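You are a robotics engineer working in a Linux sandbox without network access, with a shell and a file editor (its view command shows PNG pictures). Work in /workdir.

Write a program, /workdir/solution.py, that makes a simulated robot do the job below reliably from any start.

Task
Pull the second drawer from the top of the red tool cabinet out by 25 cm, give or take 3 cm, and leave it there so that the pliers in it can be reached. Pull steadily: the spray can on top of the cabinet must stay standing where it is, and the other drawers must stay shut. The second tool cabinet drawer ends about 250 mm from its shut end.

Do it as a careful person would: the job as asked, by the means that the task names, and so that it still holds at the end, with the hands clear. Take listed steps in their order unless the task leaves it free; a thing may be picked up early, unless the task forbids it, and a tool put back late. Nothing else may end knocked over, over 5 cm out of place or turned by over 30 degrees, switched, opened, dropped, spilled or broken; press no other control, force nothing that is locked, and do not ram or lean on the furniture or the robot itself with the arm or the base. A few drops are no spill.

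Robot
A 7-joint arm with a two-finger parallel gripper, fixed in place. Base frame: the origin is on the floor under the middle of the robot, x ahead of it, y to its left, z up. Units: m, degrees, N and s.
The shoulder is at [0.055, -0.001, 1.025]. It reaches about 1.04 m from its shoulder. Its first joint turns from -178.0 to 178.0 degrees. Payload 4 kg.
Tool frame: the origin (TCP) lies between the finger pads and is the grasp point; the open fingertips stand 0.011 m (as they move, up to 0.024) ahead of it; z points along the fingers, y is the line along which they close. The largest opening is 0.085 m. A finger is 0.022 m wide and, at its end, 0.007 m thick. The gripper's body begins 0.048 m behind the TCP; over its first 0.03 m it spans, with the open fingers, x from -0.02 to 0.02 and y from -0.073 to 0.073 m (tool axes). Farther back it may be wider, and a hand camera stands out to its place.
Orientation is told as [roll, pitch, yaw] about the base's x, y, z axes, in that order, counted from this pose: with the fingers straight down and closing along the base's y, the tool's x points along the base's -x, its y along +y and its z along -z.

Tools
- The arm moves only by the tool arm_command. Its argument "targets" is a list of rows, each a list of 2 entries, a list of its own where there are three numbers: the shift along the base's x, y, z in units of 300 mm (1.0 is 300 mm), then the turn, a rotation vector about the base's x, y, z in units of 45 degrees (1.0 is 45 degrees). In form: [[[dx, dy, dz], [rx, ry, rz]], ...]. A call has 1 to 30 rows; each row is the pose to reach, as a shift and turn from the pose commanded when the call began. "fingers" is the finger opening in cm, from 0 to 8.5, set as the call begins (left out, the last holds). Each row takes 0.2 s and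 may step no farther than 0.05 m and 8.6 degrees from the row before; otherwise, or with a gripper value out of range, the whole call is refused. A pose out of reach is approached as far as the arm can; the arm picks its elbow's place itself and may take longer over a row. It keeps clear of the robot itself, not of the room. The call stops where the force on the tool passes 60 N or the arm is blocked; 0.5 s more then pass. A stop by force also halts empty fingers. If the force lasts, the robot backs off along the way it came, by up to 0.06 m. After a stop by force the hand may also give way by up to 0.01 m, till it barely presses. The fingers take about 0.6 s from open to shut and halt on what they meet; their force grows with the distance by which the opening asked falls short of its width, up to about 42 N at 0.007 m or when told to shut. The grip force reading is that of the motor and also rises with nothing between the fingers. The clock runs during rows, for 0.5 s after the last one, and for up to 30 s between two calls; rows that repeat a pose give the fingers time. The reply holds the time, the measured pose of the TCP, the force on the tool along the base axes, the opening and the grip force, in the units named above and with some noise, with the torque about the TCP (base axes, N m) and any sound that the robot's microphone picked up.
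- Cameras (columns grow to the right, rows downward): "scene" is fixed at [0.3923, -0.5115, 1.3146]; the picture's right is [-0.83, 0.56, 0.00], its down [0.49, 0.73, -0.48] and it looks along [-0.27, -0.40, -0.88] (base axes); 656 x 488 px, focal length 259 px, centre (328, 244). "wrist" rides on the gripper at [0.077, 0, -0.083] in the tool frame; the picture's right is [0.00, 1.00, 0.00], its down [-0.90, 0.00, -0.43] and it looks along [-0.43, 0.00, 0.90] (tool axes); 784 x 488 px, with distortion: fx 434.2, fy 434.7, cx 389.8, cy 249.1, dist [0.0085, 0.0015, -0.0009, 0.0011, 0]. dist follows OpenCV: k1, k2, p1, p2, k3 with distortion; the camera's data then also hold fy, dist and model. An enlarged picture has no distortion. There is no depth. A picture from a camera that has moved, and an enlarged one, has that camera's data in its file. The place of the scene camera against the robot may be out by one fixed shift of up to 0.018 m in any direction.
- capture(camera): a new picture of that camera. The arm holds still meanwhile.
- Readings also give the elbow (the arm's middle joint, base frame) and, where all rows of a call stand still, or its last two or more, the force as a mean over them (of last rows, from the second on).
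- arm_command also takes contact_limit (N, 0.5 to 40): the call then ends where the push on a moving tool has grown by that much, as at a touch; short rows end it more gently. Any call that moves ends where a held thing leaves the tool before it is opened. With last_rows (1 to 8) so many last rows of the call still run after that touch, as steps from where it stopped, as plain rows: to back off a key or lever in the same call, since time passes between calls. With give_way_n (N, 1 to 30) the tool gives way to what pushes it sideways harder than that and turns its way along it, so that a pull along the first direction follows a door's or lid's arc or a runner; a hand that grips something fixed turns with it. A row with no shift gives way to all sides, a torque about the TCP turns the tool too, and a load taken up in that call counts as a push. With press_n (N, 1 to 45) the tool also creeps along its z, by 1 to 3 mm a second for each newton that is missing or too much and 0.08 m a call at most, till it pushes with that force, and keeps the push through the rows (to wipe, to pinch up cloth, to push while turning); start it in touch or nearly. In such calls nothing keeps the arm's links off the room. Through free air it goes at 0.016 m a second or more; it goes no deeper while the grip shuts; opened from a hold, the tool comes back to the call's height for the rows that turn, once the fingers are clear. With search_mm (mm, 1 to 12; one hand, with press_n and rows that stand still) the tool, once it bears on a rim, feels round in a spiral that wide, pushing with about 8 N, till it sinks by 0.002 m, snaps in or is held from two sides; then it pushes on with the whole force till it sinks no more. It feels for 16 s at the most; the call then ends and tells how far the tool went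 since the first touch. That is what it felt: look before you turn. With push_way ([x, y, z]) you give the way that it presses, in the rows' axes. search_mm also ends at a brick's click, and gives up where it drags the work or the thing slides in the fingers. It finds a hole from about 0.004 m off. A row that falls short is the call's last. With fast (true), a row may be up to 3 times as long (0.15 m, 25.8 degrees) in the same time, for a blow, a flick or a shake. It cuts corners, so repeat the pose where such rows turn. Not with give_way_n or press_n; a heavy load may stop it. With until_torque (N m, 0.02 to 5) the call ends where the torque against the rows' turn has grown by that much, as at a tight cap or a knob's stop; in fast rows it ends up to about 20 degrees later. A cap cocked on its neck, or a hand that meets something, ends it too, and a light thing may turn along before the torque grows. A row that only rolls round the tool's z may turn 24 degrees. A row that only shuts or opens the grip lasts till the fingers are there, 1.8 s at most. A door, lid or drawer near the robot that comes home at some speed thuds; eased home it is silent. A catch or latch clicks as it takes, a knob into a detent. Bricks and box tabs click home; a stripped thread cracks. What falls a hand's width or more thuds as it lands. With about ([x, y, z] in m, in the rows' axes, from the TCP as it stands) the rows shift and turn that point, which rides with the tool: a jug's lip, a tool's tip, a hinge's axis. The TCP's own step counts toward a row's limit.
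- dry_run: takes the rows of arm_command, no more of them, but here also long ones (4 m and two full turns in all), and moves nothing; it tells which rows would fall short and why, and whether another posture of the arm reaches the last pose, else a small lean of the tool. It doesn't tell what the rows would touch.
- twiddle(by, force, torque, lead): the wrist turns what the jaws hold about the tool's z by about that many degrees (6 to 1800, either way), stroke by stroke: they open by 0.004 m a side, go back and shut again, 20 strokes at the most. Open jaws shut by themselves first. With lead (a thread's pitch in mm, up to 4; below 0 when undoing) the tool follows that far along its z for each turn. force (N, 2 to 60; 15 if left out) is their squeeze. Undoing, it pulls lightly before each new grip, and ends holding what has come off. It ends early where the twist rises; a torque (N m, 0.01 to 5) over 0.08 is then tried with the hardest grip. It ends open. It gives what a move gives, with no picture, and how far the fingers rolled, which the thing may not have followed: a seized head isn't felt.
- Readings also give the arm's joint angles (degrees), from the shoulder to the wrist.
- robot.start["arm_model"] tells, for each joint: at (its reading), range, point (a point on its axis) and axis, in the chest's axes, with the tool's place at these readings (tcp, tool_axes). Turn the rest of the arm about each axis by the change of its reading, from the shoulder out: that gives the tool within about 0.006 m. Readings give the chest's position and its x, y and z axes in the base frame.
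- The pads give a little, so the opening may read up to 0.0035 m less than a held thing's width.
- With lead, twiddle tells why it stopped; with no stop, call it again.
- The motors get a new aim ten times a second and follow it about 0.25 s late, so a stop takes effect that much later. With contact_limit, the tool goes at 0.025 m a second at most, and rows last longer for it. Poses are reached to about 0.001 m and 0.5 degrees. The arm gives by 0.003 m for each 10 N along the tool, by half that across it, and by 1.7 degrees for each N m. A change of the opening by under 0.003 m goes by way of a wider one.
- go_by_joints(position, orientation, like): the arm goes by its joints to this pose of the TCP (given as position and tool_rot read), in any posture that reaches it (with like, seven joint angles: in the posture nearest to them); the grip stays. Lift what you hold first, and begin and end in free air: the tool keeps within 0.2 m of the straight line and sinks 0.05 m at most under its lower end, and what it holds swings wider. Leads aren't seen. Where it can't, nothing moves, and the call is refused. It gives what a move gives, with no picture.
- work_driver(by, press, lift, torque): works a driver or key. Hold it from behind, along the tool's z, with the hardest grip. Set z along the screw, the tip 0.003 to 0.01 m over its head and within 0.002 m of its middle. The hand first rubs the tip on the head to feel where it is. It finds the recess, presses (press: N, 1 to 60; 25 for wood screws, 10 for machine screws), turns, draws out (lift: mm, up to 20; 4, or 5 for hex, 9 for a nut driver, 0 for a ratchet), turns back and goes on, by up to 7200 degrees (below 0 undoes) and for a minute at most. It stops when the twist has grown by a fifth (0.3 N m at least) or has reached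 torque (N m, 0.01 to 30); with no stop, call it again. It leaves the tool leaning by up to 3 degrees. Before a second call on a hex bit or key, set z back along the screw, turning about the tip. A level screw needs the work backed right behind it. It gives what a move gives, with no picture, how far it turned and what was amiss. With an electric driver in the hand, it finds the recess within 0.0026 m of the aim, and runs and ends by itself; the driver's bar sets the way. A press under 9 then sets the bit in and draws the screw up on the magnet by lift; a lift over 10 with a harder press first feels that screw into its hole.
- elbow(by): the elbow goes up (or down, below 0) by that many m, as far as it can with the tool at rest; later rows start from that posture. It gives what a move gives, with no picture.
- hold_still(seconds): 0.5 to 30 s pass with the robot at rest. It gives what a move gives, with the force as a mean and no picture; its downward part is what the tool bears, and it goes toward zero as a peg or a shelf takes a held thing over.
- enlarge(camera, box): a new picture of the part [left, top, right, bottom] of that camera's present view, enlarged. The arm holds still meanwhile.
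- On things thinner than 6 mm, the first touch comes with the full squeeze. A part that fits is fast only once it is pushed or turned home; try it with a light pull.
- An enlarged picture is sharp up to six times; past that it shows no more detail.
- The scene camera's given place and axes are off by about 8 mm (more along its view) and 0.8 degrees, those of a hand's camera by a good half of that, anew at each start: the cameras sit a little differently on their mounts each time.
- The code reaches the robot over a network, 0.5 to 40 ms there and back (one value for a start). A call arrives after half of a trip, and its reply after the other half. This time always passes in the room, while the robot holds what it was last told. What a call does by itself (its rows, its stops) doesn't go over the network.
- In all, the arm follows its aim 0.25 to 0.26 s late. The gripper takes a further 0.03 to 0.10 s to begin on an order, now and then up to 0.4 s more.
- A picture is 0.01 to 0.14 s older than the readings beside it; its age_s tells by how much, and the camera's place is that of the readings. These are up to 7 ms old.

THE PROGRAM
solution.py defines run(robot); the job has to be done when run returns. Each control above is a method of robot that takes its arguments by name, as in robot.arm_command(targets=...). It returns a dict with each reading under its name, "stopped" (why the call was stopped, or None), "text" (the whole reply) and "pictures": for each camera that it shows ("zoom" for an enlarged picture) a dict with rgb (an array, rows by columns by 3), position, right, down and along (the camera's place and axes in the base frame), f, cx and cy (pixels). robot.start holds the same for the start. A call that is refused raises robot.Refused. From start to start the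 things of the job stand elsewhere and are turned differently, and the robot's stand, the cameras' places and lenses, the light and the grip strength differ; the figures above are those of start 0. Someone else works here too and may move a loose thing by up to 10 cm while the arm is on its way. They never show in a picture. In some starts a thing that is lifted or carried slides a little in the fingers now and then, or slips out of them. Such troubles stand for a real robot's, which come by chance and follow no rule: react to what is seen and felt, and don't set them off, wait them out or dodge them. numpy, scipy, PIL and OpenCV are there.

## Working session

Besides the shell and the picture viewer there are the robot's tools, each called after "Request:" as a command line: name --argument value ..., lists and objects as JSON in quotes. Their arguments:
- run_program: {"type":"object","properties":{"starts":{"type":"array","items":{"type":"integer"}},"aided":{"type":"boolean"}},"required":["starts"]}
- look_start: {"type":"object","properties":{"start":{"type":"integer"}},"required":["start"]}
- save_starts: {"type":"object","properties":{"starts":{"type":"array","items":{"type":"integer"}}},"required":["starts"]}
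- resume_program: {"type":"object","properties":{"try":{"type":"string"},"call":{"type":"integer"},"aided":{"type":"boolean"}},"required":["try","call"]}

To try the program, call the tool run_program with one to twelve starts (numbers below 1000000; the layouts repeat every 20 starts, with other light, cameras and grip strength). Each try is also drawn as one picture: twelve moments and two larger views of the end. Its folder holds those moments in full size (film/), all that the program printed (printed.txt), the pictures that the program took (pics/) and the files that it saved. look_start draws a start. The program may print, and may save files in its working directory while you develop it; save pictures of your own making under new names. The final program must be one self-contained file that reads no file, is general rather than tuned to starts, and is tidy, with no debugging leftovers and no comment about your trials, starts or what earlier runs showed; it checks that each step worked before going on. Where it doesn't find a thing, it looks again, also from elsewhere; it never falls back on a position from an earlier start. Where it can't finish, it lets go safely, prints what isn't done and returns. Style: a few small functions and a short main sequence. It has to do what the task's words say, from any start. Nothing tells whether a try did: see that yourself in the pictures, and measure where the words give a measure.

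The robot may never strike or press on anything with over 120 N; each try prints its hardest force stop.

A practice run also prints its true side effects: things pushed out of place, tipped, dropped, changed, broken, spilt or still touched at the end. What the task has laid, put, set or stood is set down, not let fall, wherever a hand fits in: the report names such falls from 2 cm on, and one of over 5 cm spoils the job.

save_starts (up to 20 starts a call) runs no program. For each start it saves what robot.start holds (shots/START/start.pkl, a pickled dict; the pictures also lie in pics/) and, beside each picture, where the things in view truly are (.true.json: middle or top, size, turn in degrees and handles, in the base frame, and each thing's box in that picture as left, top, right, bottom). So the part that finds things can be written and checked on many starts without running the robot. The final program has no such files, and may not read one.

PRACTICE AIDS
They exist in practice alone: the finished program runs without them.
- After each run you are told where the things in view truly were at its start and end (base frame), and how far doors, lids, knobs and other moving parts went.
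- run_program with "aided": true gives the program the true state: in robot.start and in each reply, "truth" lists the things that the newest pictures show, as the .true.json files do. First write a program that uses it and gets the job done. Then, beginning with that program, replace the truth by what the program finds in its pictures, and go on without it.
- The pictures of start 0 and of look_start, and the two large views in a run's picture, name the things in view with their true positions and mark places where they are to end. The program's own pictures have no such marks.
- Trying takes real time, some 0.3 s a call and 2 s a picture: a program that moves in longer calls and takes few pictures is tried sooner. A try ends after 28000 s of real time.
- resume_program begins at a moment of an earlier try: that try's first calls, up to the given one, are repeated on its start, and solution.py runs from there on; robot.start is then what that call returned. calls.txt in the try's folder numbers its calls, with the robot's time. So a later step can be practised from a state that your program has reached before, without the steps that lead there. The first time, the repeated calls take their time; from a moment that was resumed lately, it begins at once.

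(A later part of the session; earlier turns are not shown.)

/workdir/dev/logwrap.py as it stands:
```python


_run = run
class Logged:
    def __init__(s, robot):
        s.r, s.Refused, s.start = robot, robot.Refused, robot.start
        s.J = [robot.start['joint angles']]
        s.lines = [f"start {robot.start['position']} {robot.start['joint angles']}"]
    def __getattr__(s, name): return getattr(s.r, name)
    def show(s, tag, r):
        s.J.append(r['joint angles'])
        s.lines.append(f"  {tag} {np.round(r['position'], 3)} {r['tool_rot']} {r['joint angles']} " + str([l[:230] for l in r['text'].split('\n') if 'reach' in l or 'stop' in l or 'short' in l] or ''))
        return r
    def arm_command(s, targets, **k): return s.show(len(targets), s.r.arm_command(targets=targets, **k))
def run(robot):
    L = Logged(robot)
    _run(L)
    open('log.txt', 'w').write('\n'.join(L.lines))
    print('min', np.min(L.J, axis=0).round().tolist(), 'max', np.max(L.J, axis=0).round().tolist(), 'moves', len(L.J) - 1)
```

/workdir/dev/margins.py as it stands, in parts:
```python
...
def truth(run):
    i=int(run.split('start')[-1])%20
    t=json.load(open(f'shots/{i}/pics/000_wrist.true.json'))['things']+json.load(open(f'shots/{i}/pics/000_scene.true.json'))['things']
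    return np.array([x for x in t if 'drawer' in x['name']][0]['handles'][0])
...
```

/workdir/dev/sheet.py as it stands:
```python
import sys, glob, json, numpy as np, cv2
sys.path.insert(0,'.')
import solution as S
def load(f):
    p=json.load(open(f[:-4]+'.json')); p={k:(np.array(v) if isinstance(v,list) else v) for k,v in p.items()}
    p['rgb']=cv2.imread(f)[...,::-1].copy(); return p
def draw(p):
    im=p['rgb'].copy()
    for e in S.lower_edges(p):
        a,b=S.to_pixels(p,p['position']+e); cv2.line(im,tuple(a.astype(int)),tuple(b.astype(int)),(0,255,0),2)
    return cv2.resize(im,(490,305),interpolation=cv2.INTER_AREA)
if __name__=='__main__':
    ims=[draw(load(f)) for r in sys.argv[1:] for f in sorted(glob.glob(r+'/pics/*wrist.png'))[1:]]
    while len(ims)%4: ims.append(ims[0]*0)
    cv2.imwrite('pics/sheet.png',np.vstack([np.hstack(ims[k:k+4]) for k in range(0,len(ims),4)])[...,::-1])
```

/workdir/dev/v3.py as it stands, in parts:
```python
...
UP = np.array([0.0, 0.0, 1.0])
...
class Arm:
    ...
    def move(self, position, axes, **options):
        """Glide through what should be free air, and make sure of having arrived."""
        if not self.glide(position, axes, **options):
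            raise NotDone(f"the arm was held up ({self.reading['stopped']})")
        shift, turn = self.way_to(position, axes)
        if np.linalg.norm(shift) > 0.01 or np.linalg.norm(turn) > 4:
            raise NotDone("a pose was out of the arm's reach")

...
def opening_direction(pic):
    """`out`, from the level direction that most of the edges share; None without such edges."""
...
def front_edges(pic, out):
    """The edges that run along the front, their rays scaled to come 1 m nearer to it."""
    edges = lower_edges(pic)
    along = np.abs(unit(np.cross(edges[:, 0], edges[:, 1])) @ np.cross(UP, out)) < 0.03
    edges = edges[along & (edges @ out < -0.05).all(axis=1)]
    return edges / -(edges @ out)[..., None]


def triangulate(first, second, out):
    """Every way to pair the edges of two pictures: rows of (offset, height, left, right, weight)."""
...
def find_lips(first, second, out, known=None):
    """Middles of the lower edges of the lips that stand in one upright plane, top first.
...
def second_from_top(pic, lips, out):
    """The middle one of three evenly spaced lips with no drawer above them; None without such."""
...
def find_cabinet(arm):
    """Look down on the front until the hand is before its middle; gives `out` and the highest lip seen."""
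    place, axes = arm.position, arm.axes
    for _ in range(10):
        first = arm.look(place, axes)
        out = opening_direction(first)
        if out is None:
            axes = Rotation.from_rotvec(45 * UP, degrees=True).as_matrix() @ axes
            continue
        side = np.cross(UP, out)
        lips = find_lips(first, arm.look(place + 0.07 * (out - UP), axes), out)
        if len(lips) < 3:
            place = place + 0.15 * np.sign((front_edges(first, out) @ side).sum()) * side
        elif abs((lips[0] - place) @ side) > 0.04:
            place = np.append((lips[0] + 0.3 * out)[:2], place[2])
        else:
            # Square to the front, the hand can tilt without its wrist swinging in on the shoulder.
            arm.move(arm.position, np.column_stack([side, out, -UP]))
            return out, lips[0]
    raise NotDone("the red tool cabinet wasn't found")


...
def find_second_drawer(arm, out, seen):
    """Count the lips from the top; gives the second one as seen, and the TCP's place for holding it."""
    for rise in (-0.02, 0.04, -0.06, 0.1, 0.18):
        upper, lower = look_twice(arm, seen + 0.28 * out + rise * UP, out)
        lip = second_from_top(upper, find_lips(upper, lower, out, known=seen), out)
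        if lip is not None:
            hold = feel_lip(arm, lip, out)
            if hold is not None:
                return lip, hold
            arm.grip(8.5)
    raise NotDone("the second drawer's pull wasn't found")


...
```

View /workdir/pics/sheet.png

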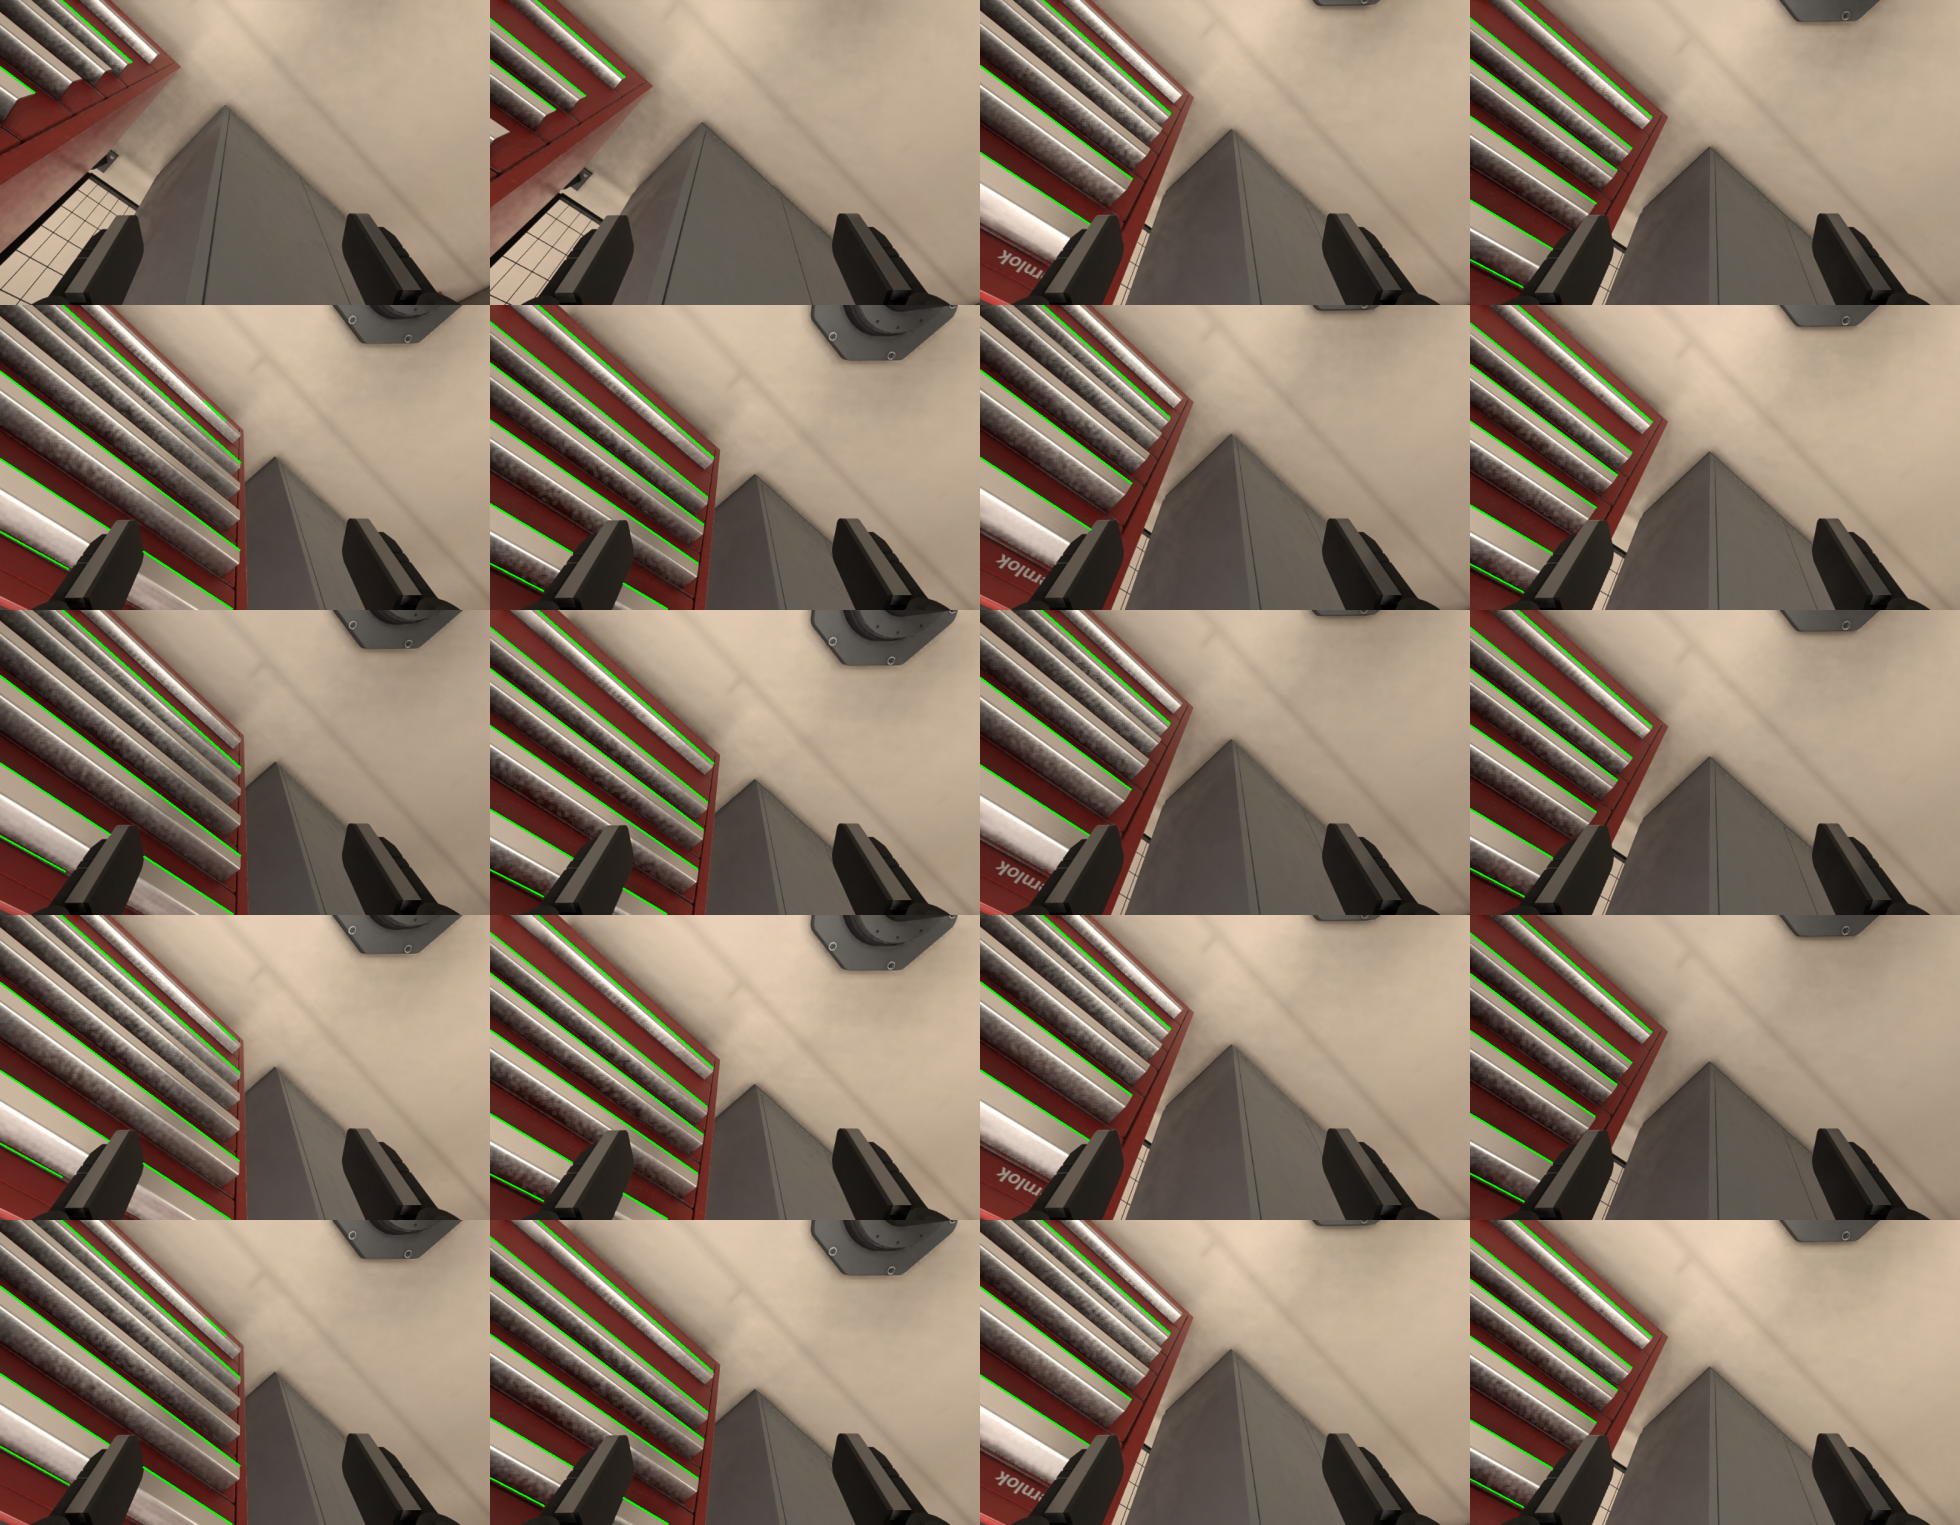

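```bash
cd /workdir && python3 - <<'E'
p='dev/v3.py'; s=open(p).read()
def rep(a,b):
    global s
    assert s.count(a)==1,a
    s=s.replace(a,b)
rep('''        if len(lips) < 3:
            place = place + 0.15 * np.sign((front_edges(first, out) @ side).sum()) * side
        elif abs((lips[0] - place) @ side) > 0.04:
            place = np.append((lips[0] + 0.3 * out)[:2], place[2])
        else:
            # Square to the front, the hand can tilt without its wrist swinging in on the shoulder.
            arm.move(arm.position, np.column_stack([side, out, -UP]))
            return out, lips[0]
''','''        if len(lips) < 2:
            toward_edges = np.sign((front_edges(first, out) @ side).sum()) * side
            place = place + 0.15 * toward_edges + 0.04 * UP
            continue
        before_middle = np.append((lips[0] + 0.3 * out)[:2], place[2])
        if len(lips) >= 3 and np.linalg.norm(before_middle - place) < 0.08:
            # Square to the front, the hand can tilt without its wrist swinging in on the shoulder.
            arm.move(before_middle, np.column_stack([side, out, -UP]))
            return out, lips[0]
        place = before_middle
''')
rep("(-0.02, 0.04, -0.06, 0.1, 0.18)","(0.05, 0.12, -0.02, 0.19, -0.08)")
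open(p,'w').write(s)
E
cat dev/v3.py dev/logwrap.py > solution.py; python3 -c "import solution"
cat > dev/front.py <<'E'
import sys; sys.path.insert(0,'dev')
from margins import *
for run in sys.argv[1:]:
    h=truth(run); pics=[load(f) for f in sorted(glob.glob(run+'/pics/*wrist.png'))[1:]]
    line=run.split('/')[-1]+' '
    for a,b in zip(pics[::2],pics[1::2]):
        if a['along'][2]<-0.5:
            out=S.opening_direction(a); lips=S.find_lips(a,b,out)
            line+=f"| D n{len(lips)} "
            if lips: seen=lips[0]; line+=f"s{(seen-h)@n*1000:+.0f} u{(seen-h)@u*1000:+.0f} z{seen[2]:.2f} "
        elif (a['position']-h)@n<0.41:
            lips=S.find_lips(a,b,out,known=seen); lip=S.second_from_top(a,lips,out)
            line+=f"| F{b['position'][2]:.2f} {[round(float(l[2]),3) for l in lips]} "+('REJECT ' if lip is None else f"s{(lip-h)@n*1000-2:+.0f} dz{(lip[2]-0.8105)*1000:+.0f} ")
        else:
            P=S.triangulate(a,b,out); ok=np.abs(P[:,1]-lip[2])<0.015
            line+='| M '+str([(round(float(p[0]-lip@out)*1000),round(float(p[1]-lip[2])*1000,1),round(float(p[4]),2)) for p in P[ok]])
    print(line)
E
python3 dev/front.py runs/015_*
```

```text
015_start1004 | D n2 s-4 u-164 z0.54 | D n4 s-1 u-90 z0.82 | D n4 s-1 u+7 z0.72 | D n4 s-0 u+5 z0.72 | F0.70 [0.906, 0.814, 0.72, 0.627, 0.533] s+4 dz+3 | M [(249, -0.3, 0.95)]
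015_start1007 | D n4 s+3 u-98 z0.72 | D n5 s+4 u+4 z0.81 | D n5 s+4 u+3 z0.81 | F0.79 [0.903, 0.81, 0.716, 0.625, 0.527] s-2 dz-1 | M [(250, 0.4, 0.87)]
015_start1014 | D n4 s+1 u-31 z0.80 | D n5 s-1 u+0 z0.80 | F0.78 [0.903, 0.81, 0.717, 0.625, 0.531] s-8 dz-0 | M [(247, -0.7, 0.88)]
015_start1032 | D n3 s+4 u-96 z0.82 | D n4 s+6 u+3 z0.82 | D n4 s+5 u+3 z0.82 | F0.80 [0.903, 0.809, 0.715, 0.621, 0.531] s+6 dz-1 | M [(247, -0.7, 0.79)]
015_start1035 | D n4 s-1 u-65 z0.90 | D n5 s-2 u+2 z0.81 | D n5 s-2 u+1 z0.81 | F0.79 [0.905, 0.811, 0.717, 0.624, 0.531] s-7 dz+1 | M [(247, -0.7, 0.89)]
015_start1046 | D n5 s+6 u-124 z0.81 | D n5 s+6 u+1 z0.81 | D n5 s+7 u-4 z0.81 | F0.79 [0.899, 0.806, 0.713, 0.621, 0.531] s+6 dz-5 | M [(247, 1.5, 0.83)]
015_start1055 | D n4 s+4 u-4 z0.82 | D n4 s+3 u-3 z0.82 | F0.80 [0.902, 0.808, 0.715, 0.623, 0.531] s+7 dz-2 | M [(247, 0.2, 0.88)]
015_start1067 | D n2 s-0 u+7 z0.54 | D n2 s-3 u+8 z0.53 | D n2 s+1 u-19 z0.54 | D n2 s-2 u+7 z0.54 | D n2 s-1 u-20 z0.54 | D n2 s-1 u+7 z0.54 | D n2 s-6 u-20 z0.53 | D n2 s-3 u+6 z0.53 | D n2 s-3 u-18 z0.53 | D n2 s-1 u+8 z0.54 
015_start16 | D n4 s-3 u-102 z0.72 | D n5 s-4 u+10 z0.81 | D n5 s-4 u+10 z0.81 | F0.79 [0.91, 0.817, 0.723, 0.628, 0.53] s-10 dz+7 | M [(251, -2.3, 0.96)]
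015_start57915 | D n2 s+2 u-153 z0.81 | D n3 s+1 u-77 z0.90 | D n5 s+3 u+13 z0.81 | D n5 s+4 u+8 z0.81 | F0.79 [0.906, 0.812, 0.719, 0.626, 0.53] s-3 dz+2 | M [(247, -0.4, 0.84)]
015_start8 | D n1 s-3 u-203 z0.54 | D n2 s-2 u-127 z0.82 | D n2 s-1 u-52 z0.82 | D n2 s-2 u-127 z0.82 | D n2 s-0 u-52 z0.82 | D n2 s-2 u-127 z0.82 | D n2 s-0 u-51 z0.82 | D n2 s-1 u-128 z0.82 | D n2 s+0 u-51 z0.82 | D n2 s-2 u-127 z0.82 
015_start9412 | D n4 s-5 u-43 z0.81 | D n4 s-5 u-4 z0.81 | D n4 s-4 u-3 z0.81 | F0.79 [0.902, 0.809, 0.715, 0.622, 0.528] s-11 dz-1 | M [(248, -2.1, 0.88)]
```

Request:
run_program --starts '[8,1067,1070,1030,1059,1001,1004,13,1018,1079,57915,1036]' --aided true

```text
start 8: the program ran to its end; ended at 69 s after 46 calls; force stops 0; side effects: none; picture: runs/016_start8/film.png
truly, at the start (base frame, m): second tool cabinet drawer middle [0.369, -0.864, 0.779], slid to 0.0 (shut 0.0, open 0.375); spray can middle [0.128, -0.986, 1.049], turned -31.0 degrees; right steel cupboard door middle [0.846, -0.227, 0.92], turned to 0.0 degrees (shut 0.0, open 105.0)
truly, at the end (base frame, m): second tool cabinet drawer middle [0.193, -0.688, 0.779], slid to 0.2476 (shut 0.0, open 0.375); spray can middle [0.128, -0.986, 1.049], turned -31.0 degrees; pliers middle [0.241, -0.776, 0.766], turned -102.0 degrees
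truly, parts that move: second tool cabinet drawer slides from 0 (shut) to 375 (open) mm: 0 at the start, 0 to 247.6 on the way, 247.6 at the end; right steel cupboard door turns from 0 (shut) to 105 (open) degrees: 0 at the start, 0 to 0 on the way, 0 at the end; top tool cabinet drawer slides from 0 (shut) to 375 (open) mm: 0 at the start, 0 to 0 on the way, 0 at the end; third tool cabinet drawer slides from 0 (shut) to 375 (open) mm: 0 at the start, 0 to 0 on the way, 0 at the end; fourth tool cabinet drawer slides from 0 (shut) to 375 (open) mm: 0 at the start, 0 to 0 on the way, 0 at the end; fifth tool cabinet drawer slides from 0 (shut) to 375 (open) mm: 0 at the start, 0 to 0 on the way, 0 at the end
Done: the second drawer stands 250 mm out.
min [-145.0, 18.0, -29.0, 60.0, -113.0, 56.0, -133.0] max [-23.0, 84.0, 32.0, 104.0, -10.0, 89.0, 91.0] moves 22

start 1067: the program ran to its end; ended at 58 s after 34 calls; force stops 0; side effects: none; picture: runs/016_start1067/film.png
truly, at the start (base frame, m): second tool cabinet drawer middle [0.404, -0.828, 0.779], slid to 0.0 (shut 0.0, open 0.375); spray can middle [0.337, -0.988, 1.049], turned 89.0 degrees
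truly, at the end (base frame, m): second tool cabinet drawer middle [0.228, -0.652, 0.779], slid to 0.2485 (shut 0.0, open 0.375); spray can middle [0.337, -0.988, 1.049], turned 89.0 degrees; pliers middle [0.275, -0.74, 0.766], turned -102.0 degrees
truly, parts that move: second tool cabinet drawer slides from 0 (shut) to 375 (open) mm: 0 at the start, 0 to 248.5 on the way, 248.5 at the end; top tool cabinet drawer slides from 0 (shut) to 375 (open) mm: 0 at the start, 0 to 0 on the way, 0 at the end; third tool cabinet drawer slides from 0 (shut) to 375 (open) mm: 0 at the start, 0 to 0 on the way, 0 at the end; fourth tool cabinet drawer slides from 0 (shut) to 375 (open) mm: 0 at the start, 0 to 0 on the way, 0 at the end; fifth tool cabinet drawer slides from 0 (shut) to 375 (open) mm: 0 at the start, 0 to 0 on the way, 0 at the end
Done: the second drawer stands 249 mm out.
min [-168.0, 26.0, -66.0, 74.0, -106.0, 26.0, -85.0] max [-81.0, 102.0, 20.0, 112.0, -2.0, 77.0, 116.0] moves 18

start 1070: the program ran to its end; ended at 58 s after 34 calls; force stops 0; side effects: none; picture: runs/016_start1070/film.png
truly, at the start (base frame, m): second tool cabinet drawer middle [0.404, -0.899, 0.779], slid to 0.0 (shut 0.0, open 0.375); spray can middle [0.275, -0.995, 1.049], turned -67.0 degrees
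truly, at the end (base frame, m): second tool cabinet drawer middle [0.229, -0.724, 0.779], slid to 0.247 (shut 0.0, open 0.375); spray can middle [0.275, -0.995, 1.049], turned -67.0 degrees; pliers middle [0.276, -0.811, 0.766], turned -102.0 degrees
truly, parts that move: second tool cabinet drawer slides from 0 (shut) to 375 (open) mm: 0 at the start, 0 to 247 on the way, 247 at the end; top tool cabinet drawer slides from 0 (shut) to 375 (open) mm: 0 at the start, 0 to 0 on the way, 0 at the end; third tool cabinet drawer slides from 0 (shut) to 375 (open) mm: 0 at the start, 0 to 0 on the way, 0 at the end; fourth tool cabinet drawer slides from 0 (shut) to 375 (open) mm: 0 at the start, 0 to 0 on the way, 0 at the end; fifth tool cabinet drawer slides from 0 (shut) to 375 (open) mm: 0 at the start, 0 to 0 on the way, 0 at the end
Done: the second drawer stands 244 mm out.
min [-170.0, 13.0, -93.0, 48.0, -41.0, 5.0, -92.0] max [-90.0, 117.0, 6.0, 103.0, 7.0, 96.0, 62.0] moves 18

start 1030: the program ran to its end; ended at 58 s after 34 calls; force stops 0; side effects: none; picture: runs/016_start1030/film.png
truly, at the start (base frame, m): second tool cabinet drawer middle [0.404, -0.899, 0.779], slid to 0.0 (shut 0.0, open 0.375); spray can middle [0.275, -0.995, 1.049], turned -67.0 degrees
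truly, at the end (base frame, m): second tool cabinet drawer middle [0.229, -0.724, 0.779], slid to 0.2472 (shut 0.0, open 0.375); spray can middle [0.275, -0.995, 1.049], turned -67.0 degrees; pliers middle [0.276, -0.811, 0.766], turned -102.0 degrees
truly, parts that move: second tool cabinet drawer slides from 0 (shut) to 375 (open) mm: 0 at the start, 0 to 247.2 on the way, 247.2 at the end; top tool cabinet drawer slides from 0 (shut) to 375 (open) mm: 0 at the start, 0 to 0 on the way, 0 at the end; third tool cabinet drawer slides from 0 (shut) to 375 (open) mm: 0 at the start, 0 to 0 on the way, 0 at the end; fourth tool cabinet drawer slides from 0 (shut) to 375 (open) mm: 0 at the start, 0 to 0 on the way, 0 at the end; fifth tool cabinet drawer slides from 0 (shut) to 375 (open) mm: 0 at the start, 0 to 0 on the way, 0 at the end
Done: the second drawer stands 243 mm out.
min [-173.0, 26.0, -98.0, 60.0, -12.0, 2.0, -93.0] max [-89.0, 119.0, 2.0, 105.0, 8.0, 82.0, 38.0] moves 18

start 1059: the program ran to its end; ended at 58 s after 34 calls; force stops 0; side effects: none; picture: runs/016_start1059/film.png
truly, at the start (base frame, m): second tool cabinet drawer middle [0.333, -0.828, 0.779], slid to 0.0 (shut 0.0, open 0.375); spray can middle [0.108, -0.927, 1.049], turned -176.0 degrees
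truly, at the end (base frame, m): second tool cabinet drawer middle [0.158, -0.653, 0.779], slid to 0.2476 (shut 0.0, open 0.375); spray can middle [0.108, -0.927, 1.049], turned -176.0 degrees; pliers middle [0.205, -0.74, 0.766], turned -102.0 degrees
truly, parts that move: second tool cabinet drawer slides from 0 (shut) to 375 (open) mm: 0 at the start, 0 to 247.6 on the way, 247.6 at the end; top tool cabinet drawer slides from 0 (shut) to 375 (open) mm: 0 at the start, 0 to 0 on the way, 0 at the end; third tool cabinet drawer slides from 0 (shut) to 375 (open) mm: 0 at the start, 0 to 0 on the way, 0 at the end; fourth tool cabinet drawer slides from 0 (shut) to 375 (open) mm: 0 at the start, 0 to 0 on the way, 0 at the end; fifth tool cabinet drawer slides from 0 (shut) to 375 (open) mm: 0 at the start, 0 to 0 on the way, 0 at the end
Done: the second drawer stands 249 mm out.
min [-176.0, 14.0, -81.0, 67.0, -66.0, 9.0, -85.0] max [-100.0, 112.0, 4.0, 106.0, 7.0, 86.0, 89.0] moves 18

start 1001: the program ran to its end; ended at 58 s after 34 calls; force stops 0; side effects: none; picture: runs/016_start1001/film.png
truly, at the start (base frame, m): second tool cabinet drawer middle [0.475, -0.828, 0.779], slid to 0.0 (shut 0.0, open 0.375); spray can middle [0.392, -0.984, 1.049], turned -63.0 degrees
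truly, at the end (base frame, m): second tool cabinet drawer middle [0.299, -0.653, 0.779], slid to 0.248 (shut 0.0, open 0.375); spray can middle [0.392, -0.984, 1.049], turned -63.0 degrees; pliers middle [0.346, -0.74, 0.766], turned -102.0 degrees
truly, parts that move: second tool cabinet drawer slides from 0 (shut) to 375 (open) mm: 0 at the start, 0 to 248 on the way, 248 at the end; top tool cabinet drawer slides from 0 (shut) to 375 (open) mm: 0 at the start, 0 to 0 on the way, 0 at the end; third tool cabinet drawer slides from 0 (shut) to 375 (open) mm: 0 at the start, 0 to 0 on the way, 0 at the end; fourth tool cabinet drawer slides from 0 (shut) to 375 (open) mm: 0 at the start, 0 to 0 on the way, 0 at the end; fifth tool cabinet drawer slides from 0 (shut) to 375 (open) mm: 0 at the start, 0 to 0 on the way, 0 at the end
Done: the second drawer stands 251 mm out.
min [-175.0, 19.0, -99.0, 68.0, -51.0, -10.0, -99.0] max [-84.0, 124.0, 4.0, 120.0, 8.0, 83.0, 69.0] moves 18

start 1004: the program ran to its end; ended at 63 s after 40 calls; force stops 0; side effects: none; picture: runs/016_start1004/film.png
truly, at the start (base frame, m): second tool cabinet drawer middle [0.368, -0.864, 0.779], slid to 0.0 (shut 0.0, open 0.375); spray can middle [0.145, -1.051, 1.049], turned -144.0 degrees; right steel cupboard door middle [0.846, -0.227, 0.92], turned to 0.0 degrees (shut 0.0, open 105.0)
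truly, at the end (base frame, m): second tool cabinet drawer middle [0.194, -0.689, 0.779], slid to 0.2463 (shut 0.0, open 0.375); spray can middle [0.145, -1.051, 1.049], turned -144.0 degrees; pliers middle [0.241, -0.777, 0.766], turned -102.0 degrees
truly, parts that move: second tool cabinet drawer slides from 0 (shut) to 375 (open) mm: 0 at the start, 0 to 246.3 on the way, 246.3 at the end; right steel cupboard door turns from 0 (shut) to 105 (open) degrees: 0 at the start, 0 to 0 on the way, 0 at the end; top tool cabinet drawer slides from 0 (shut) to 375 (open) mm: 0 at the start, 0 to 0 on the way, 0 at the end; third tool cabinet drawer slides from 0 (shut) to 375 (open) mm: 0 at the start, 0 to 0 on the way, 0 at the end; fourth tool cabinet drawer slides from 0 (shut) to 375 (open) mm: 0 at the start, 0 to 0 on the way, 0 at the end; fifth tool cabinet drawer slides from 0 (shut) to 375 (open) mm: 0 at the start, 0 to 0 on the way, 0 at the end
Done: the second drawer stands 250 mm out.
min [-149.0, 17.0, -35.0, 64.0, -109.0, 52.0, -135.0] max [-12.0, 86.0, 40.0, 107.0, -12.0, 86.0, 92.0] moves 20

start 13: the program ran to its end; ended at 62 s after 40 calls; force stops 0; side effects: none; picture: runs/016_start13/film.png
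truly, at the start (base frame, m): second tool cabinet drawer middle [0.368, -0.864, 0.779], slid to 0.0 (shut 0.0, open 0.375); spray can middle [0.233, -1.024, 1.049], turned -96.0 degrees; right steel cupboard door middle [0.846, -0.227, 0.92], turned to 0.0 degrees (shut 0.0, open 105.0)
truly, at the end (base frame, m): second tool cabinet drawer middle [0.193, -0.688, 0.779], slid to 0.2482 (shut 0.0, open 0.375); spray can middle [0.233, -1.024, 1.049], turned -96.0 degrees; pliers middle [0.24, -0.775, 0.766], turned -102.0 degrees
truly, parts that move: second tool cabinet drawer slides from 0 (shut) to 375 (open) mm: 0 at the start, 0 to 248.2 on the way, 248.2 at the end; right steel cupboard door turns from 0 (shut) to 105 (open) degrees: 0 at the start, 0 to 0 on the way, 0 at the end; top tool cabinet drawer slides from 0 (shut) to 375 (open) mm: 0 at the start, 0 to 0 on the way, 0 at the end; third tool cabinet drawer slides from 0 (shut) to 375 (open) mm: 0 at the start, 0 to 0 on the way, 0 at the end; fourth tool cabinet drawer slides from 0 (shut) to 375 (open) mm: 0 at the start, 0 to 0 on the way, 0 at the end; fifth tool cabinet drawer slides from 0 (shut) to 375 (open) mm: 0 at the start, 0 to 0 on the way, 0 at the end
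Done: the second drawer stands 249 mm out.
min [-144.0, 13.0, -30.0, 65.0, -114.0, 56.0, -135.0] max [-22.0, 84.0, 33.0, 110.0, -8.0, 85.0, 99.0] moves 20

start 1018: the program ran to its end; ended at 67 s after 46 calls; force stops 0; side effects: none; picture: runs/016_start1018/film.png
truly, at the start (base frame, m): second tool cabinet drawer middle [0.404, -0.828, 0.779], slid to 0.0 (shut 0.0, open 0.375); spray can middle [0.3, -0.951, 1.049], turned -165.0 degrees
truly, at the end (base frame, m): second tool cabinet drawer middle [0.229, -0.654, 0.779], slid to 0.247 (shut 0.0, open 0.375); spray can middle [0.3, -0.951, 1.049], turned -165.0 degrees; pliers middle [0.276, -0.741, 0.766], turned -102.0 degrees
truly, parts that move: second tool cabinet drawer slides from 0 (shut) to 375 (open) mm: 0 at the start, 0 to 247 on the way, 247 at the end; top tool cabinet drawer slides from 0 (shut) to 375 (open) mm: 0 at the start, 0 to 0 on the way, 0 at the end; third tool cabinet drawer slides from 0 (shut) to 375 (open) mm: 0 at the start, 0 to 0 on the way, 0 at the end; fourth tool cabinet drawer slides from 0 (shut) to 375 (open) mm: 0 at the start, 0 to 0 on the way, 0 at the end; fifth tool cabinet drawer slides from 0 (shut) to 375 (open) mm: 0 at the start, 0 to 0 on the way, 0 at the end
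Done: the second drawer stands 250 mm out.
min [-140.0, 19.0, -27.0, 43.0, -120.0, 60.0, -134.0] max [-16.0, 82.0, 37.0, 121.0, -10.0, 105.0, 110.0] moves 22

start 1079: the program ran to its end; ended at 63 s after 40 calls; force stops 0; side effects: none; picture: runs/016_start1079/film.png
truly, at the start (base frame, m): second tool cabinet drawer middle [0.333, -0.828, 0.779], slid to 0.0 (shut 0.0, open 0.375); spray can middle [0.108, -0.927, 1.049], turned -176.0 degrees
truly, at the end (base frame, m): second tool cabinet drawer middle [0.158, -0.653, 0.779], slid to 0.2476 (shut 0.0, open 0.375); spray can middle [0.108, -0.927, 1.049], turned -176.0 degrees; pliers middle [0.205, -0.74, 0.766], turned -102.0 degrees
truly, parts that move: second tool cabinet drawer slides from 0 (shut) to 375 (open) mm: 0 at the start, 0 to 247.6 on the way, 247.6 at the end; top tool cabinet drawer slides from 0 (shut) to 375 (open) mm: 0 at the start, 0 to 0 on the way, 0 at the end; third tool cabinet drawer slides from 0 (shut) to 375 (open) mm: 0 at the start, 0 to 0 on the way, 0 at the end; fourth tool cabinet drawer slides from 0 (shut) to 375 (open) mm: 0 at the start, 0 to 0 on the way, 0 at the end; fifth tool cabinet drawer slides from 0 (shut) to 375 (open) mm: 0 at the start, 0 to 0 on the way, 0 at the end
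Done: the second drawer stands 247 mm out.
min [-171.0, 14.0, -67.0, 78.0, -88.0, 23.0, -128.0] max [-51.0, 103.0, 14.0, 117.0, -1.0, 74.0, 99.0] moves 20

start 57915: the program ran to its end; ended at 61 s after 40 calls; force stops 0; side effects: none; picture: runs/016_start57915/film.png
truly, at the start (base frame, m): second tool cabinet drawer middle [0.404, -0.758, 0.779], slid to 0.0 (shut 0.0, open 0.375); spray can middle [0.205, -0.982, 1.049], turned -17.0 degrees
truly, at the end (base frame, m): second tool cabinet drawer middle [0.229, -0.583, 0.779], slid to 0.2467 (shut 0.0, open 0.375); spray can middle [0.205, -0.982, 1.049], turned -17.0 degrees; pliers middle [0.276, -0.67, 0.766], turned -102.0 degrees
truly, parts that move: second tool cabinet drawer slides from 0 (shut) to 375 (open) mm: 0 at the start, 0 to 246.7 on the way, 246.7 at the end; top tool cabinet drawer slides from 0 (shut) to 375 (open) mm: 0 at the start, 0 to 0 on the way, 0 at the end; third tool cabinet drawer slides from 0 (shut) to 375 (open) mm: 0 at the start, 0 to 0 on the way, 0 at the end; fourth tool cabinet drawer slides from 0 (shut) to 375 (open) mm: 0 at the start, 0 to 0 on the way, 0 at the end; fifth tool cabinet drawer slides from 0 (shut) to 375 (open) mm: 0 at the start, 0 to 0 on the way, 0 at the end
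Done: the second drawer stands 248 mm out.
min [-136.0, -2.0, -14.0, 75.0, -128.0, 64.0, -138.0] max [-1.0, 78.0, 58.0, 122.0, 1.0, 101.0, 109.0] moves 20

start 1036: the program ran to its end; ended at 57 s after 34 calls; force stops 0; side effects: none; picture: runs/016_start1036/film.png
truly, at the start (base frame, m): second tool cabinet drawer middle [0.439, -0.793, 0.779], slid to 0.0 (shut 0.0, open 0.375); spray can middle [0.262, -0.933, 1.049], turned -7.0 degrees
truly, at the end (base frame, m): second tool cabinet drawer middle [0.265, -0.619, 0.779], slid to 0.2463 (shut 0.0, open 0.375); spray can middle [0.262, -0.933, 1.049], turned -7.0 degrees; pliers middle [0.312, -0.706, 0.766], turned -102.0 degrees
truly, parts that move: second tool cabinet drawer slides from 0 (shut) to 375 (open) mm: 0 at the start, 0 to 246.3 on the way, 246.3 at the end; top tool cabinet drawer slides from 0 (shut) to 375 (open) mm: 0 at the start, 0 to 0 on the way, 0 at the end; third tool cabinet drawer slides from 0 (shut) to 375 (open) mm: 0 at the start, 0 to 0 on the way, 0 at the end; fourth tool cabinet drawer slides from 0 (shut) to 375 (open) mm: 0 at the start, 0 to 0 on the way, 0 at the end; fifth tool cabinet drawer slides from 0 (shut) to 375 (open) mm: 0 at the start, 0 to 0 on the way, 0 at the end
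Done: the second drawer stands 248 mm out.
min [-147.0, 1.0, -38.0, 70.0, -124.0, 56.0, -102.0] max [-78.0, 85.0, 6.0, 122.0, 2.0, 88.0, 112.0] moves 18
```

```bash
cd /workdir && for r in 1001 1030 1079 1036; do echo $r; cat runs/016_start$r/log.txt; echo; done; python3 dev/front.py runs/016_*
```

```text
1001
start [-0.1469, -0.3948, 1.0504] [-117.0, 19.1, 1.2, 82.4, -0.4, 78.5, -61.8]
  3 [-0.147 -0.395  1.05 ] [0.0, 0.0, 0.0] [-117.0, 19.0, 1.2, 82.4, -0.4, 78.5, -61.8] 
  4 [-0.196 -0.344  0.981] [0.0, -0.1, 0.0] [-123.9, 19.8, 4.2, 94.6, -1.7, 65.6, -51.5] 
  13 [ 0.131 -0.505  1.05 ] [0.0, 0.1, 0.0] [-84.2, 28.3, -3.8, 68.5, 1.9, 83.3, -99.3] 
  4 [ 0.082 -0.453  0.98 ] [-0.1, -0.1, -0.1] [-90.6, 23.1, -4.6, 90.0, 1.9, 66.9, -94.4] 
  9 [ 0.131 -0.505  1.05 ] [-0.1, 0.1, 44.9] [-90.5, 28.8, -14.8, 68.5, 7.1, 83.4, -58.4] 
  18 [ 0.11  -0.554  0.849] [-89.8, 0.2, 45.0] [-164.0, 114.5, -77.0, 111.7, 1.6, 4.4, 26.1] 
  3 [ 0.109 -0.555  0.778] [-90.3, 0.1, 45.0] [-165.7, 123.0, -73.6, 104.3, 5.8, 11.3, 30.9] 
  8 [ 0.301 -0.674  0.827] [-90.1, 0.1, 45.1] [-128.5, 124.1, -92.7, 94.8, 5.7, -10.1, 28.6] 
  30 [ 0.33  -0.705  0.826] [-89.9, -0.4, 45.1] [-121.7, 123.5, -96.4, 87.9, 6.1, -9.0, 27.6] ["stopped in row 23: the force on the tool changed by as much as was asked; the commanded pose now lies on the row's line, as far along as the tool got"]
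  3 [ 0.302 -0.678  0.825] [-90.1, 0.1, 45.1] [-128.0, 124.1, -92.9, 93.7, 6.3, -9.4, 28.1] 
  3 [ 0.313 -0.686  0.826] [-90.1, 0.1, 45.2] [-125.7, 123.8, -94.1, 92.0, 6.5, -9.5, 27.8] 
  17 [ 0.348 -0.722  0.825] [-90.1, 0.1, 45.1] [-117.8, 123.3, -98.6, 83.7, 7.3, -7.9, 27.1] 
  8 [ 0.347 -0.722  0.823] [-90.6, 0.0, 45.0] [-117.7, 124.4, -99.4, 83.5, 8.1, -7.4, 27.5] 
  30 [ 0.172 -0.546  0.822] [-91.1, 0.0, 44.8] [-159.9, 123.7, -76.2, 114.2, 8.1, -3.3, 28.0] 
  8 [ 0.172 -0.545  0.823] [-91.4, 0.1, 44.9] [-159.9, 124.0, -76.2, 114.1, 8.3, -2.9, 28.1] 
  6 [ 0.129 -0.502  0.823] [-90.9, 0.2, 44.7] [-170.6, 121.0, -71.1, 118.3, 8.2, 2.0, 27.8] 
  5 [ 0.042 -0.487  0.924] [-90.1, -0.2, 45.0] [-175.2, 93.5, -68.9, 119.9, -50.8, 18.1, 65.7] 
  3 [ 0.043 -0.488  0.854] [-89.9, 0.1, 45.0] [-174.6, 100.4, -62.2, 115.4, -45.6, 20.9, 69.4] 
1030
start [-0.1695, -0.4273, 1.0069] [-118.3, 25.8, 0.1, 80.3, -0.1, 73.9, -61.6]
  3 [-0.169 -0.427  1.007] [0.0, 0.0, 0.0] [-118.3, 25.8, 0.1, 80.3, -0.1, 73.9, -61.6] 
  4 [-0.219 -0.379  0.936] [0.0, -0.1, -0.1] [-125.2, 27.6, 2.1, 91.2, -1.2, 61.2, -52.4] 
  13 [ 0.081 -0.568  1.006] [0.0, 0.1, 0.0] [-89.0, 37.7, -2.1, 59.9, 1.3, 82.4, -92.9] 
  4 [ 0.035 -0.521  0.938] [0.0, -0.1, 0.0] [-93.7, 33.8, -1.2, 80.1, 0.6, 66.1, -87.6] 
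  9 [ 0.083 -0.568  1.007] [-0.1, 0.1, 44.7] [-93.5, 38.3, -12.0, 59.8, 7.5, 82.4, -52.2] 
  18 [ 0.061 -0.618  0.844] [-90.0, 0.0, 44.8] [-159.4, 110.3, -78.3, 96.6, -9.6, 16.3, 32.3] 
  3 [ 0.061 -0.618  0.776] [-90.0, 0.0, 44.8] [-159.3, 117.2, -75.9, 90.2, -6.7, 21.3, 36.5] 
  8 [ 0.251 -0.736  0.825] [-90.0, 0.0, 44.9] [-128.2, 118.8, -93.0, 81.5, -8.4, 2.4, 37.4] 
  30 [ 0.274 -0.761  0.825] [-90.0, 0.0, 44.9] [-122.9, 118.3, -95.3, 75.9, -8.4, 3.4, 37.2] ["stopped in row 20: the force on the tool changed by as much as was asked; the commanded pose now lies on the row's line, as far along as the tool got"]
  3 [ 0.247 -0.733  0.825] [-90.0, 0.0, 44.8] [-129.0, 118.9, -92.6, 82.3, -8.0, 2.4, 37.0] 
  3 [ 0.255 -0.744  0.826] [-90.0, 0.0, 44.9] [-126.9, 118.4, -93.5, 79.9, -8.2, 2.9, 36.8] 
  17 [ 0.292 -0.777  0.826] [-90.0, 0.0, 44.9] [-119.1, 117.9, -97.1, 72.0, -8.1, 3.9, 36.7] 
  8 [ 0.291 -0.777  0.823] [-90.6, 0.0, 44.8] [-119.0, 119.1, -98.0, 71.5, -7.4, 4.7, 37.5] 
  30 [ 0.117 -0.602  0.823] [-90.8, 0.0, 44.9] [-157.7, 117.6, -78.9, 101.7, -6.0, 8.6, 35.6] 
  8 [ 0.116 -0.602  0.823] [-91.1, 0.1, 44.9] [-157.8, 117.9, -79.0, 101.5, -5.9, 9.0, 35.8] 
  6 [ 0.073 -0.557  0.824] [-91.1, 0.1, 44.9] [-167.1, 115.5, -74.5, 105.3, -5.6, 13.9, 35.1] 
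  5 [-0.009 -0.548  0.922] [-89.9, 0.3, 44.8] [-172.5, 98.7, -77.8, 105.1, -11.7, 22.2, 25.4] 
  3 [-0.009 -0.547  0.854] [-89.8, -0.1, 44.7] [-172.7, 105.8, -73.6, 101.2, -8.5, 24.8, 29.9] 
1079
start [0.3413, -0.3533, 0.9919] [-50.6, 22.1, 1.6, 89.1, -0.6, 68.9, -127.8]
  3 [ 0.341 -0.353  0.992] [0.0, 0.0, 0.0] [-50.6, 22.1, 1.6, 89.1, -0.6, 68.9, -127.8] 
  4 [ 0.292 -0.304  0.922] [0.0, 0.0, 0.0] [-51.0, 18.5, 2.4, 109.2, -1.0, 52.3, -126.2] 
  8 [ 0.108 -0.39   0.993] [0.0, -0.1, -0.1] [-75.4, 14.5, 9.8, 100.0, -2.8, 65.8, -94.0] 
  4 [ 0.058 -0.339  0.92 ] [0.0, -0.1, -0.1] [-80.4, 13.6, 12.4, 117.0, -3.9, 49.7, -85.1] 
  7 [-0.004 -0.501  0.993] [0.1, 0.0, -0.1] [-89.0, 29.2, 13.9, 78.1, -7.0, 73.7, -76.9] 
  4 [-0.056 -0.453  0.92 ] [0.0, -0.1, -0.1] [-95.9, 28.5, 13.0, 93.7, -7.3, 58.6, -68.9] 
  9 [-0.004 -0.496  0.993] [0.1, 0.2, 44.7] [-95.2, 28.2, 3.6, 79.1, -1.6, 72.6, -36.4] 
  19 [-0.024 -0.546  0.841] [-90.0, 0.2, 45.2] [-161.9, 85.9, -45.0, 98.1, -60.9, 48.3, 71.7] 
  3 [-0.024 -0.546  0.77 ] [-90.5, 0.2, 44.8] [-160.4, 94.3, -41.5, 91.6, -58.4, 51.0, 74.9] 
  8 [ 0.171 -0.672  0.82 ] [-89.9, 0.0, 45.0] [-139.9, 101.7, -64.5, 92.3, -83.6, 24.5, 97.0] 
  30 [ 0.197 -0.697  0.82 ] [-90.0, 0.0, 45.0] [-135.1, 102.4, -66.2, 88.4, -86.2, 23.8, 98.3] ["stopped in row 20: the force on the tool changed by as much as was asked; the commanded pose now lies on the row's line, as far along as the tool got"]
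  3 [ 0.169 -0.667  0.821] [-89.9, 0.0, 44.9] [-140.5, 101.5, -64.1, 93.4, -84.9, 24.8, 98.3] 
  3 [ 0.18  -0.681  0.821] [-89.9, 0.1, 44.9] [-138.1, 101.5, -64.6, 91.1, -85.3, 24.7, 97.8] 
  17 [ 0.215 -0.714  0.82 ] [-89.9, 0.0, 44.9] [-131.8, 102.8, -67.4, 85.4, -87.5, 23.3, 98.7] 
  8 [ 0.215 -0.714  0.823] [-91.2, 0.0, 45.1] [-131.7, 103.0, -67.0, 84.9, -85.9, 24.9, 97.2] 
  30 [ 0.04  -0.538  0.822] [-91.3, 0.0, 45.2] [-160.8, 92.8, -48.3, 104.7, -66.9, 40.6, 84.6] 
  8 [ 0.04  -0.538  0.822] [-91.2, 0.0, 45.2] [-160.8, 92.8, -48.3, 104.7, -67.0, 40.6, 84.6] 
  6 [-0.005 -0.494  0.818] [-90.7, 0.1, 45.0] [-166.7, 89.3, -42.7, 105.5, -60.8, 46.9, 80.4] 
  5 [-0.086 -0.483  0.919] [-90.1, 0.2, 44.9] [-171.4, 73.3, -42.8, 102.6, -57.0, 57.6, 62.8] 
  3 [-0.087 -0.483  0.849] [-90.1, 0.2, 44.9] [-169.7, 81.6, -39.0, 98.1, -54.6, 58.2, 67.3] 
1036
start [0.1346, -0.3512, 1.0903] [-78.1, 6.5, 0.2, 91.4, 0.0, 82.1, -101.8]
  3 [ 0.135 -0.351  1.09 ] [0.0, 0.0, 0.0] [-78.1, 6.5, 0.2, 91.4, 0.0, 82.1, -101.8] 
  4 [ 0.085 -0.302  1.02 ] [0.0, -0.1, -0.1] [-81.8, 1.3, 4.0, 110.4, -0.2, 68.3, -94.3] 
  7 [ 0.104 -0.473  1.09 ] [0.0, 0.0, 0.0] [-82.2, 22.4, 4.3, 70.2, -1.6, 87.5, -93.8] 
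  4 [ 0.056 -0.423  1.02 ] [0.0, -0.1, -0.1] [-86.3, 17.0, 6.1, 91.0, -1.9, 72.1, -87.3] 
  10 [ 0.105 -0.471  1.09 ] [0.0, 0.1, 45.5] [-87.3, 22.4, -4.3, 70.3, 1.8, 87.3, -51.2] 
  18 [ 0.083 -0.522  0.933] [-89.7, -0.1, 45.6] [-143.4, 63.2, -28.0, 120.0, -95.0, 65.0, 92.1] 
  3 [ 0.084 -0.52   0.864] [-90.4, 0.1, 45.2] [-142.4, 74.1, -25.1, 116.4, -93.7, 66.6, 99.8] 
  8 [ 0.279 -0.647  0.822] [-90.2, 0.0, 45.4] [-115.1, 84.2, -36.2, 100.0, -120.0, 59.0, 109.1] 
  30 [ 0.302 -0.663  0.828] [-90.2, 0.0, 45.3] [-111.8, 83.6, -36.9, 97.4, -122.8, 58.0, 108.5] ["stopped in row 17: the force on the tool changed by as much as was asked; the commanded pose now lies on the row's line, as far along as the tool got"]
  3 [ 0.274 -0.633  0.828] [-89.9, -0.1, 45.7] [-115.6, 82.5, -34.7, 103.0, -120.1, 60.8, 109.3] 
  3 [ 0.283 -0.648  0.828] [-90.0, 0.0, 45.3] [-114.3, 83.0, -35.9, 100.4, -121.3, 59.3, 108.9] 
  17 [ 0.318 -0.682  0.826] [-90.0, 0.0, 45.2] [-109.2, 84.2, -37.5, 93.2, -123.8, 56.0, 106.8] 
  8 [ 0.318 -0.682  0.822] [-90.7, 0.0, 45.3] [-109.2, 85.0, -37.4, 92.8, -123.1, 56.8, 106.8] 
  30 [ 0.144 -0.507  0.823] [-90.7, 0.0, 45.5] [-133.1, 80.8, -21.0, 119.0, -101.6, 72.9, 111.8] 
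  8 [ 0.144 -0.508  0.822] [-91.1, 0.1, 45.5] [-133.1, 81.2, -21.0, 118.6, -101.4, 73.2, 111.9] 
  7 [ 0.099 -0.466  0.822] [-90.4, -0.1, 45.5] [-139.5, 79.6, -15.2, 121.2, -93.1, 75.7, 110.4] 
  5 [ 0.019 -0.459  0.926] [-89.8, 0.2, 45.4] [-147.2, 60.4, -13.0, 121.5, -84.1, 78.4, 90.2] 
  3 [ 0.021 -0.455  0.853] [-90.3, 0.2, 45.4] [-146.9, 72.1, -11.7, 117.2, -82.9, 78.0, 97.5] 
016_start1001 | D n3 s+9 u+14 z0.63 | D n4 s+8 u+14 z0.73 | F0.78 [0.907, 0.814, 0.72, 0.628, 0.532] s+12 dz+3 | M [(251, 0.9, 0.88)]
016_start1004 | D n2 s-4 u-164 z0.54 | D n4 s-2 u+6 z0.72 | D n4 s+1 u+4 z0.72 | F0.77 [0.908, 0.814, 0.72, 0.627, 0.529] s+3 dz+3 | M [(250, 0.1, 0.95)]
016_start1018 | D n1 s+5 u-166 z0.53 | D n1 s-306 u-57 z0.30 | D n2 s-1 u+7 z0.90 | D n5 s+4 u+5 z0.81 | F0.86 [0.905, 0.812, 0.72, 0.624, 0.528] s-6 dz+2 | M [(250, 0.4, 0.85)]
016_start1030 | D n2 s-3 u-3 z0.54 | D n4 s-4 u-6 z0.72 | F0.78 [0.907, 0.814, 0.72, 0.625, 0.539] s+4 dz+3 | M [(243, -0.5, 0.87)]
016_start1036 | D n4 s-1 u+8 z0.81 | D n4 s+1 u+7 z0.81 | F0.86 [0.908, 0.814, 0.721, 0.627, 0.533] s-2 dz+4 | M [(248, 0.0, 0.91)]
016_start1059 | D n3 s+3 u+6 z0.63 | D n5 s+2 u+2 z0.82 | F0.87 [0.906, 0.813, 0.719, 0.624, 0.528] s+5 dz+2 | M [(249, -0.8, 0.89)]
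016_start1067 | D n2 s-1 u+7 z0.54 | D n3 s-2 u+6 z0.72 | F0.77 [0.911, 0.818, 0.724, 0.632, 0.537] s+2 dz+7 | M [(249, -0.8, 0.98)]
016_start1070 | D n3 s+12 u-3 z0.62 | D n5 s+11 u-1 z0.81 | F0.86 [0.9, 0.807, 0.714, 0.625, 0.536] s+6 dz-3 | M [(244, 1.2, 0.78)]
016_start1079 | D n3 s+6 u-151 z0.81 | D n4 s+8 u+10 z0.72 | D n4 s+10 u+4 z0.72 | F0.77 [0.902, 0.809, 0.716, 0.624, 0.53] s+6 dz-2 | M [(247, 0.9, 0.85)]
016_start13 | D n2 s-3 u-198 z0.72 | D n5 s-2 u-1 z0.81 | D n5 s-3 u-1 z0.81 | F0.86 [0.905, 0.811, 0.718, 0.624, 0.531] s-1 dz+1 | M [(249, -0.9, 0.93)]
016_start57915 | D n2 s+1 u-153 z0.81 | D n5 s+2 u+7 z0.81 | D n5 s+3 u+7 z0.81 | F0.86 [0.906, 0.812, 0.719, 0.624, 0.526] s-4 dz+2 | M [(248, -0.6, 0.86)]
016_start8 | D n1 s-3 u-202 z0.54 | D n3 s-0 u-112 z0.91 | D n4 s-1 u-5 z0.82 | D n4 s-1 u-1 z0.82 | F0.87 [0.906, 0.812, 0.717, 0.624, 0.53] s+0 dz+1 | M [(250, -0.6, 0.9)]
```

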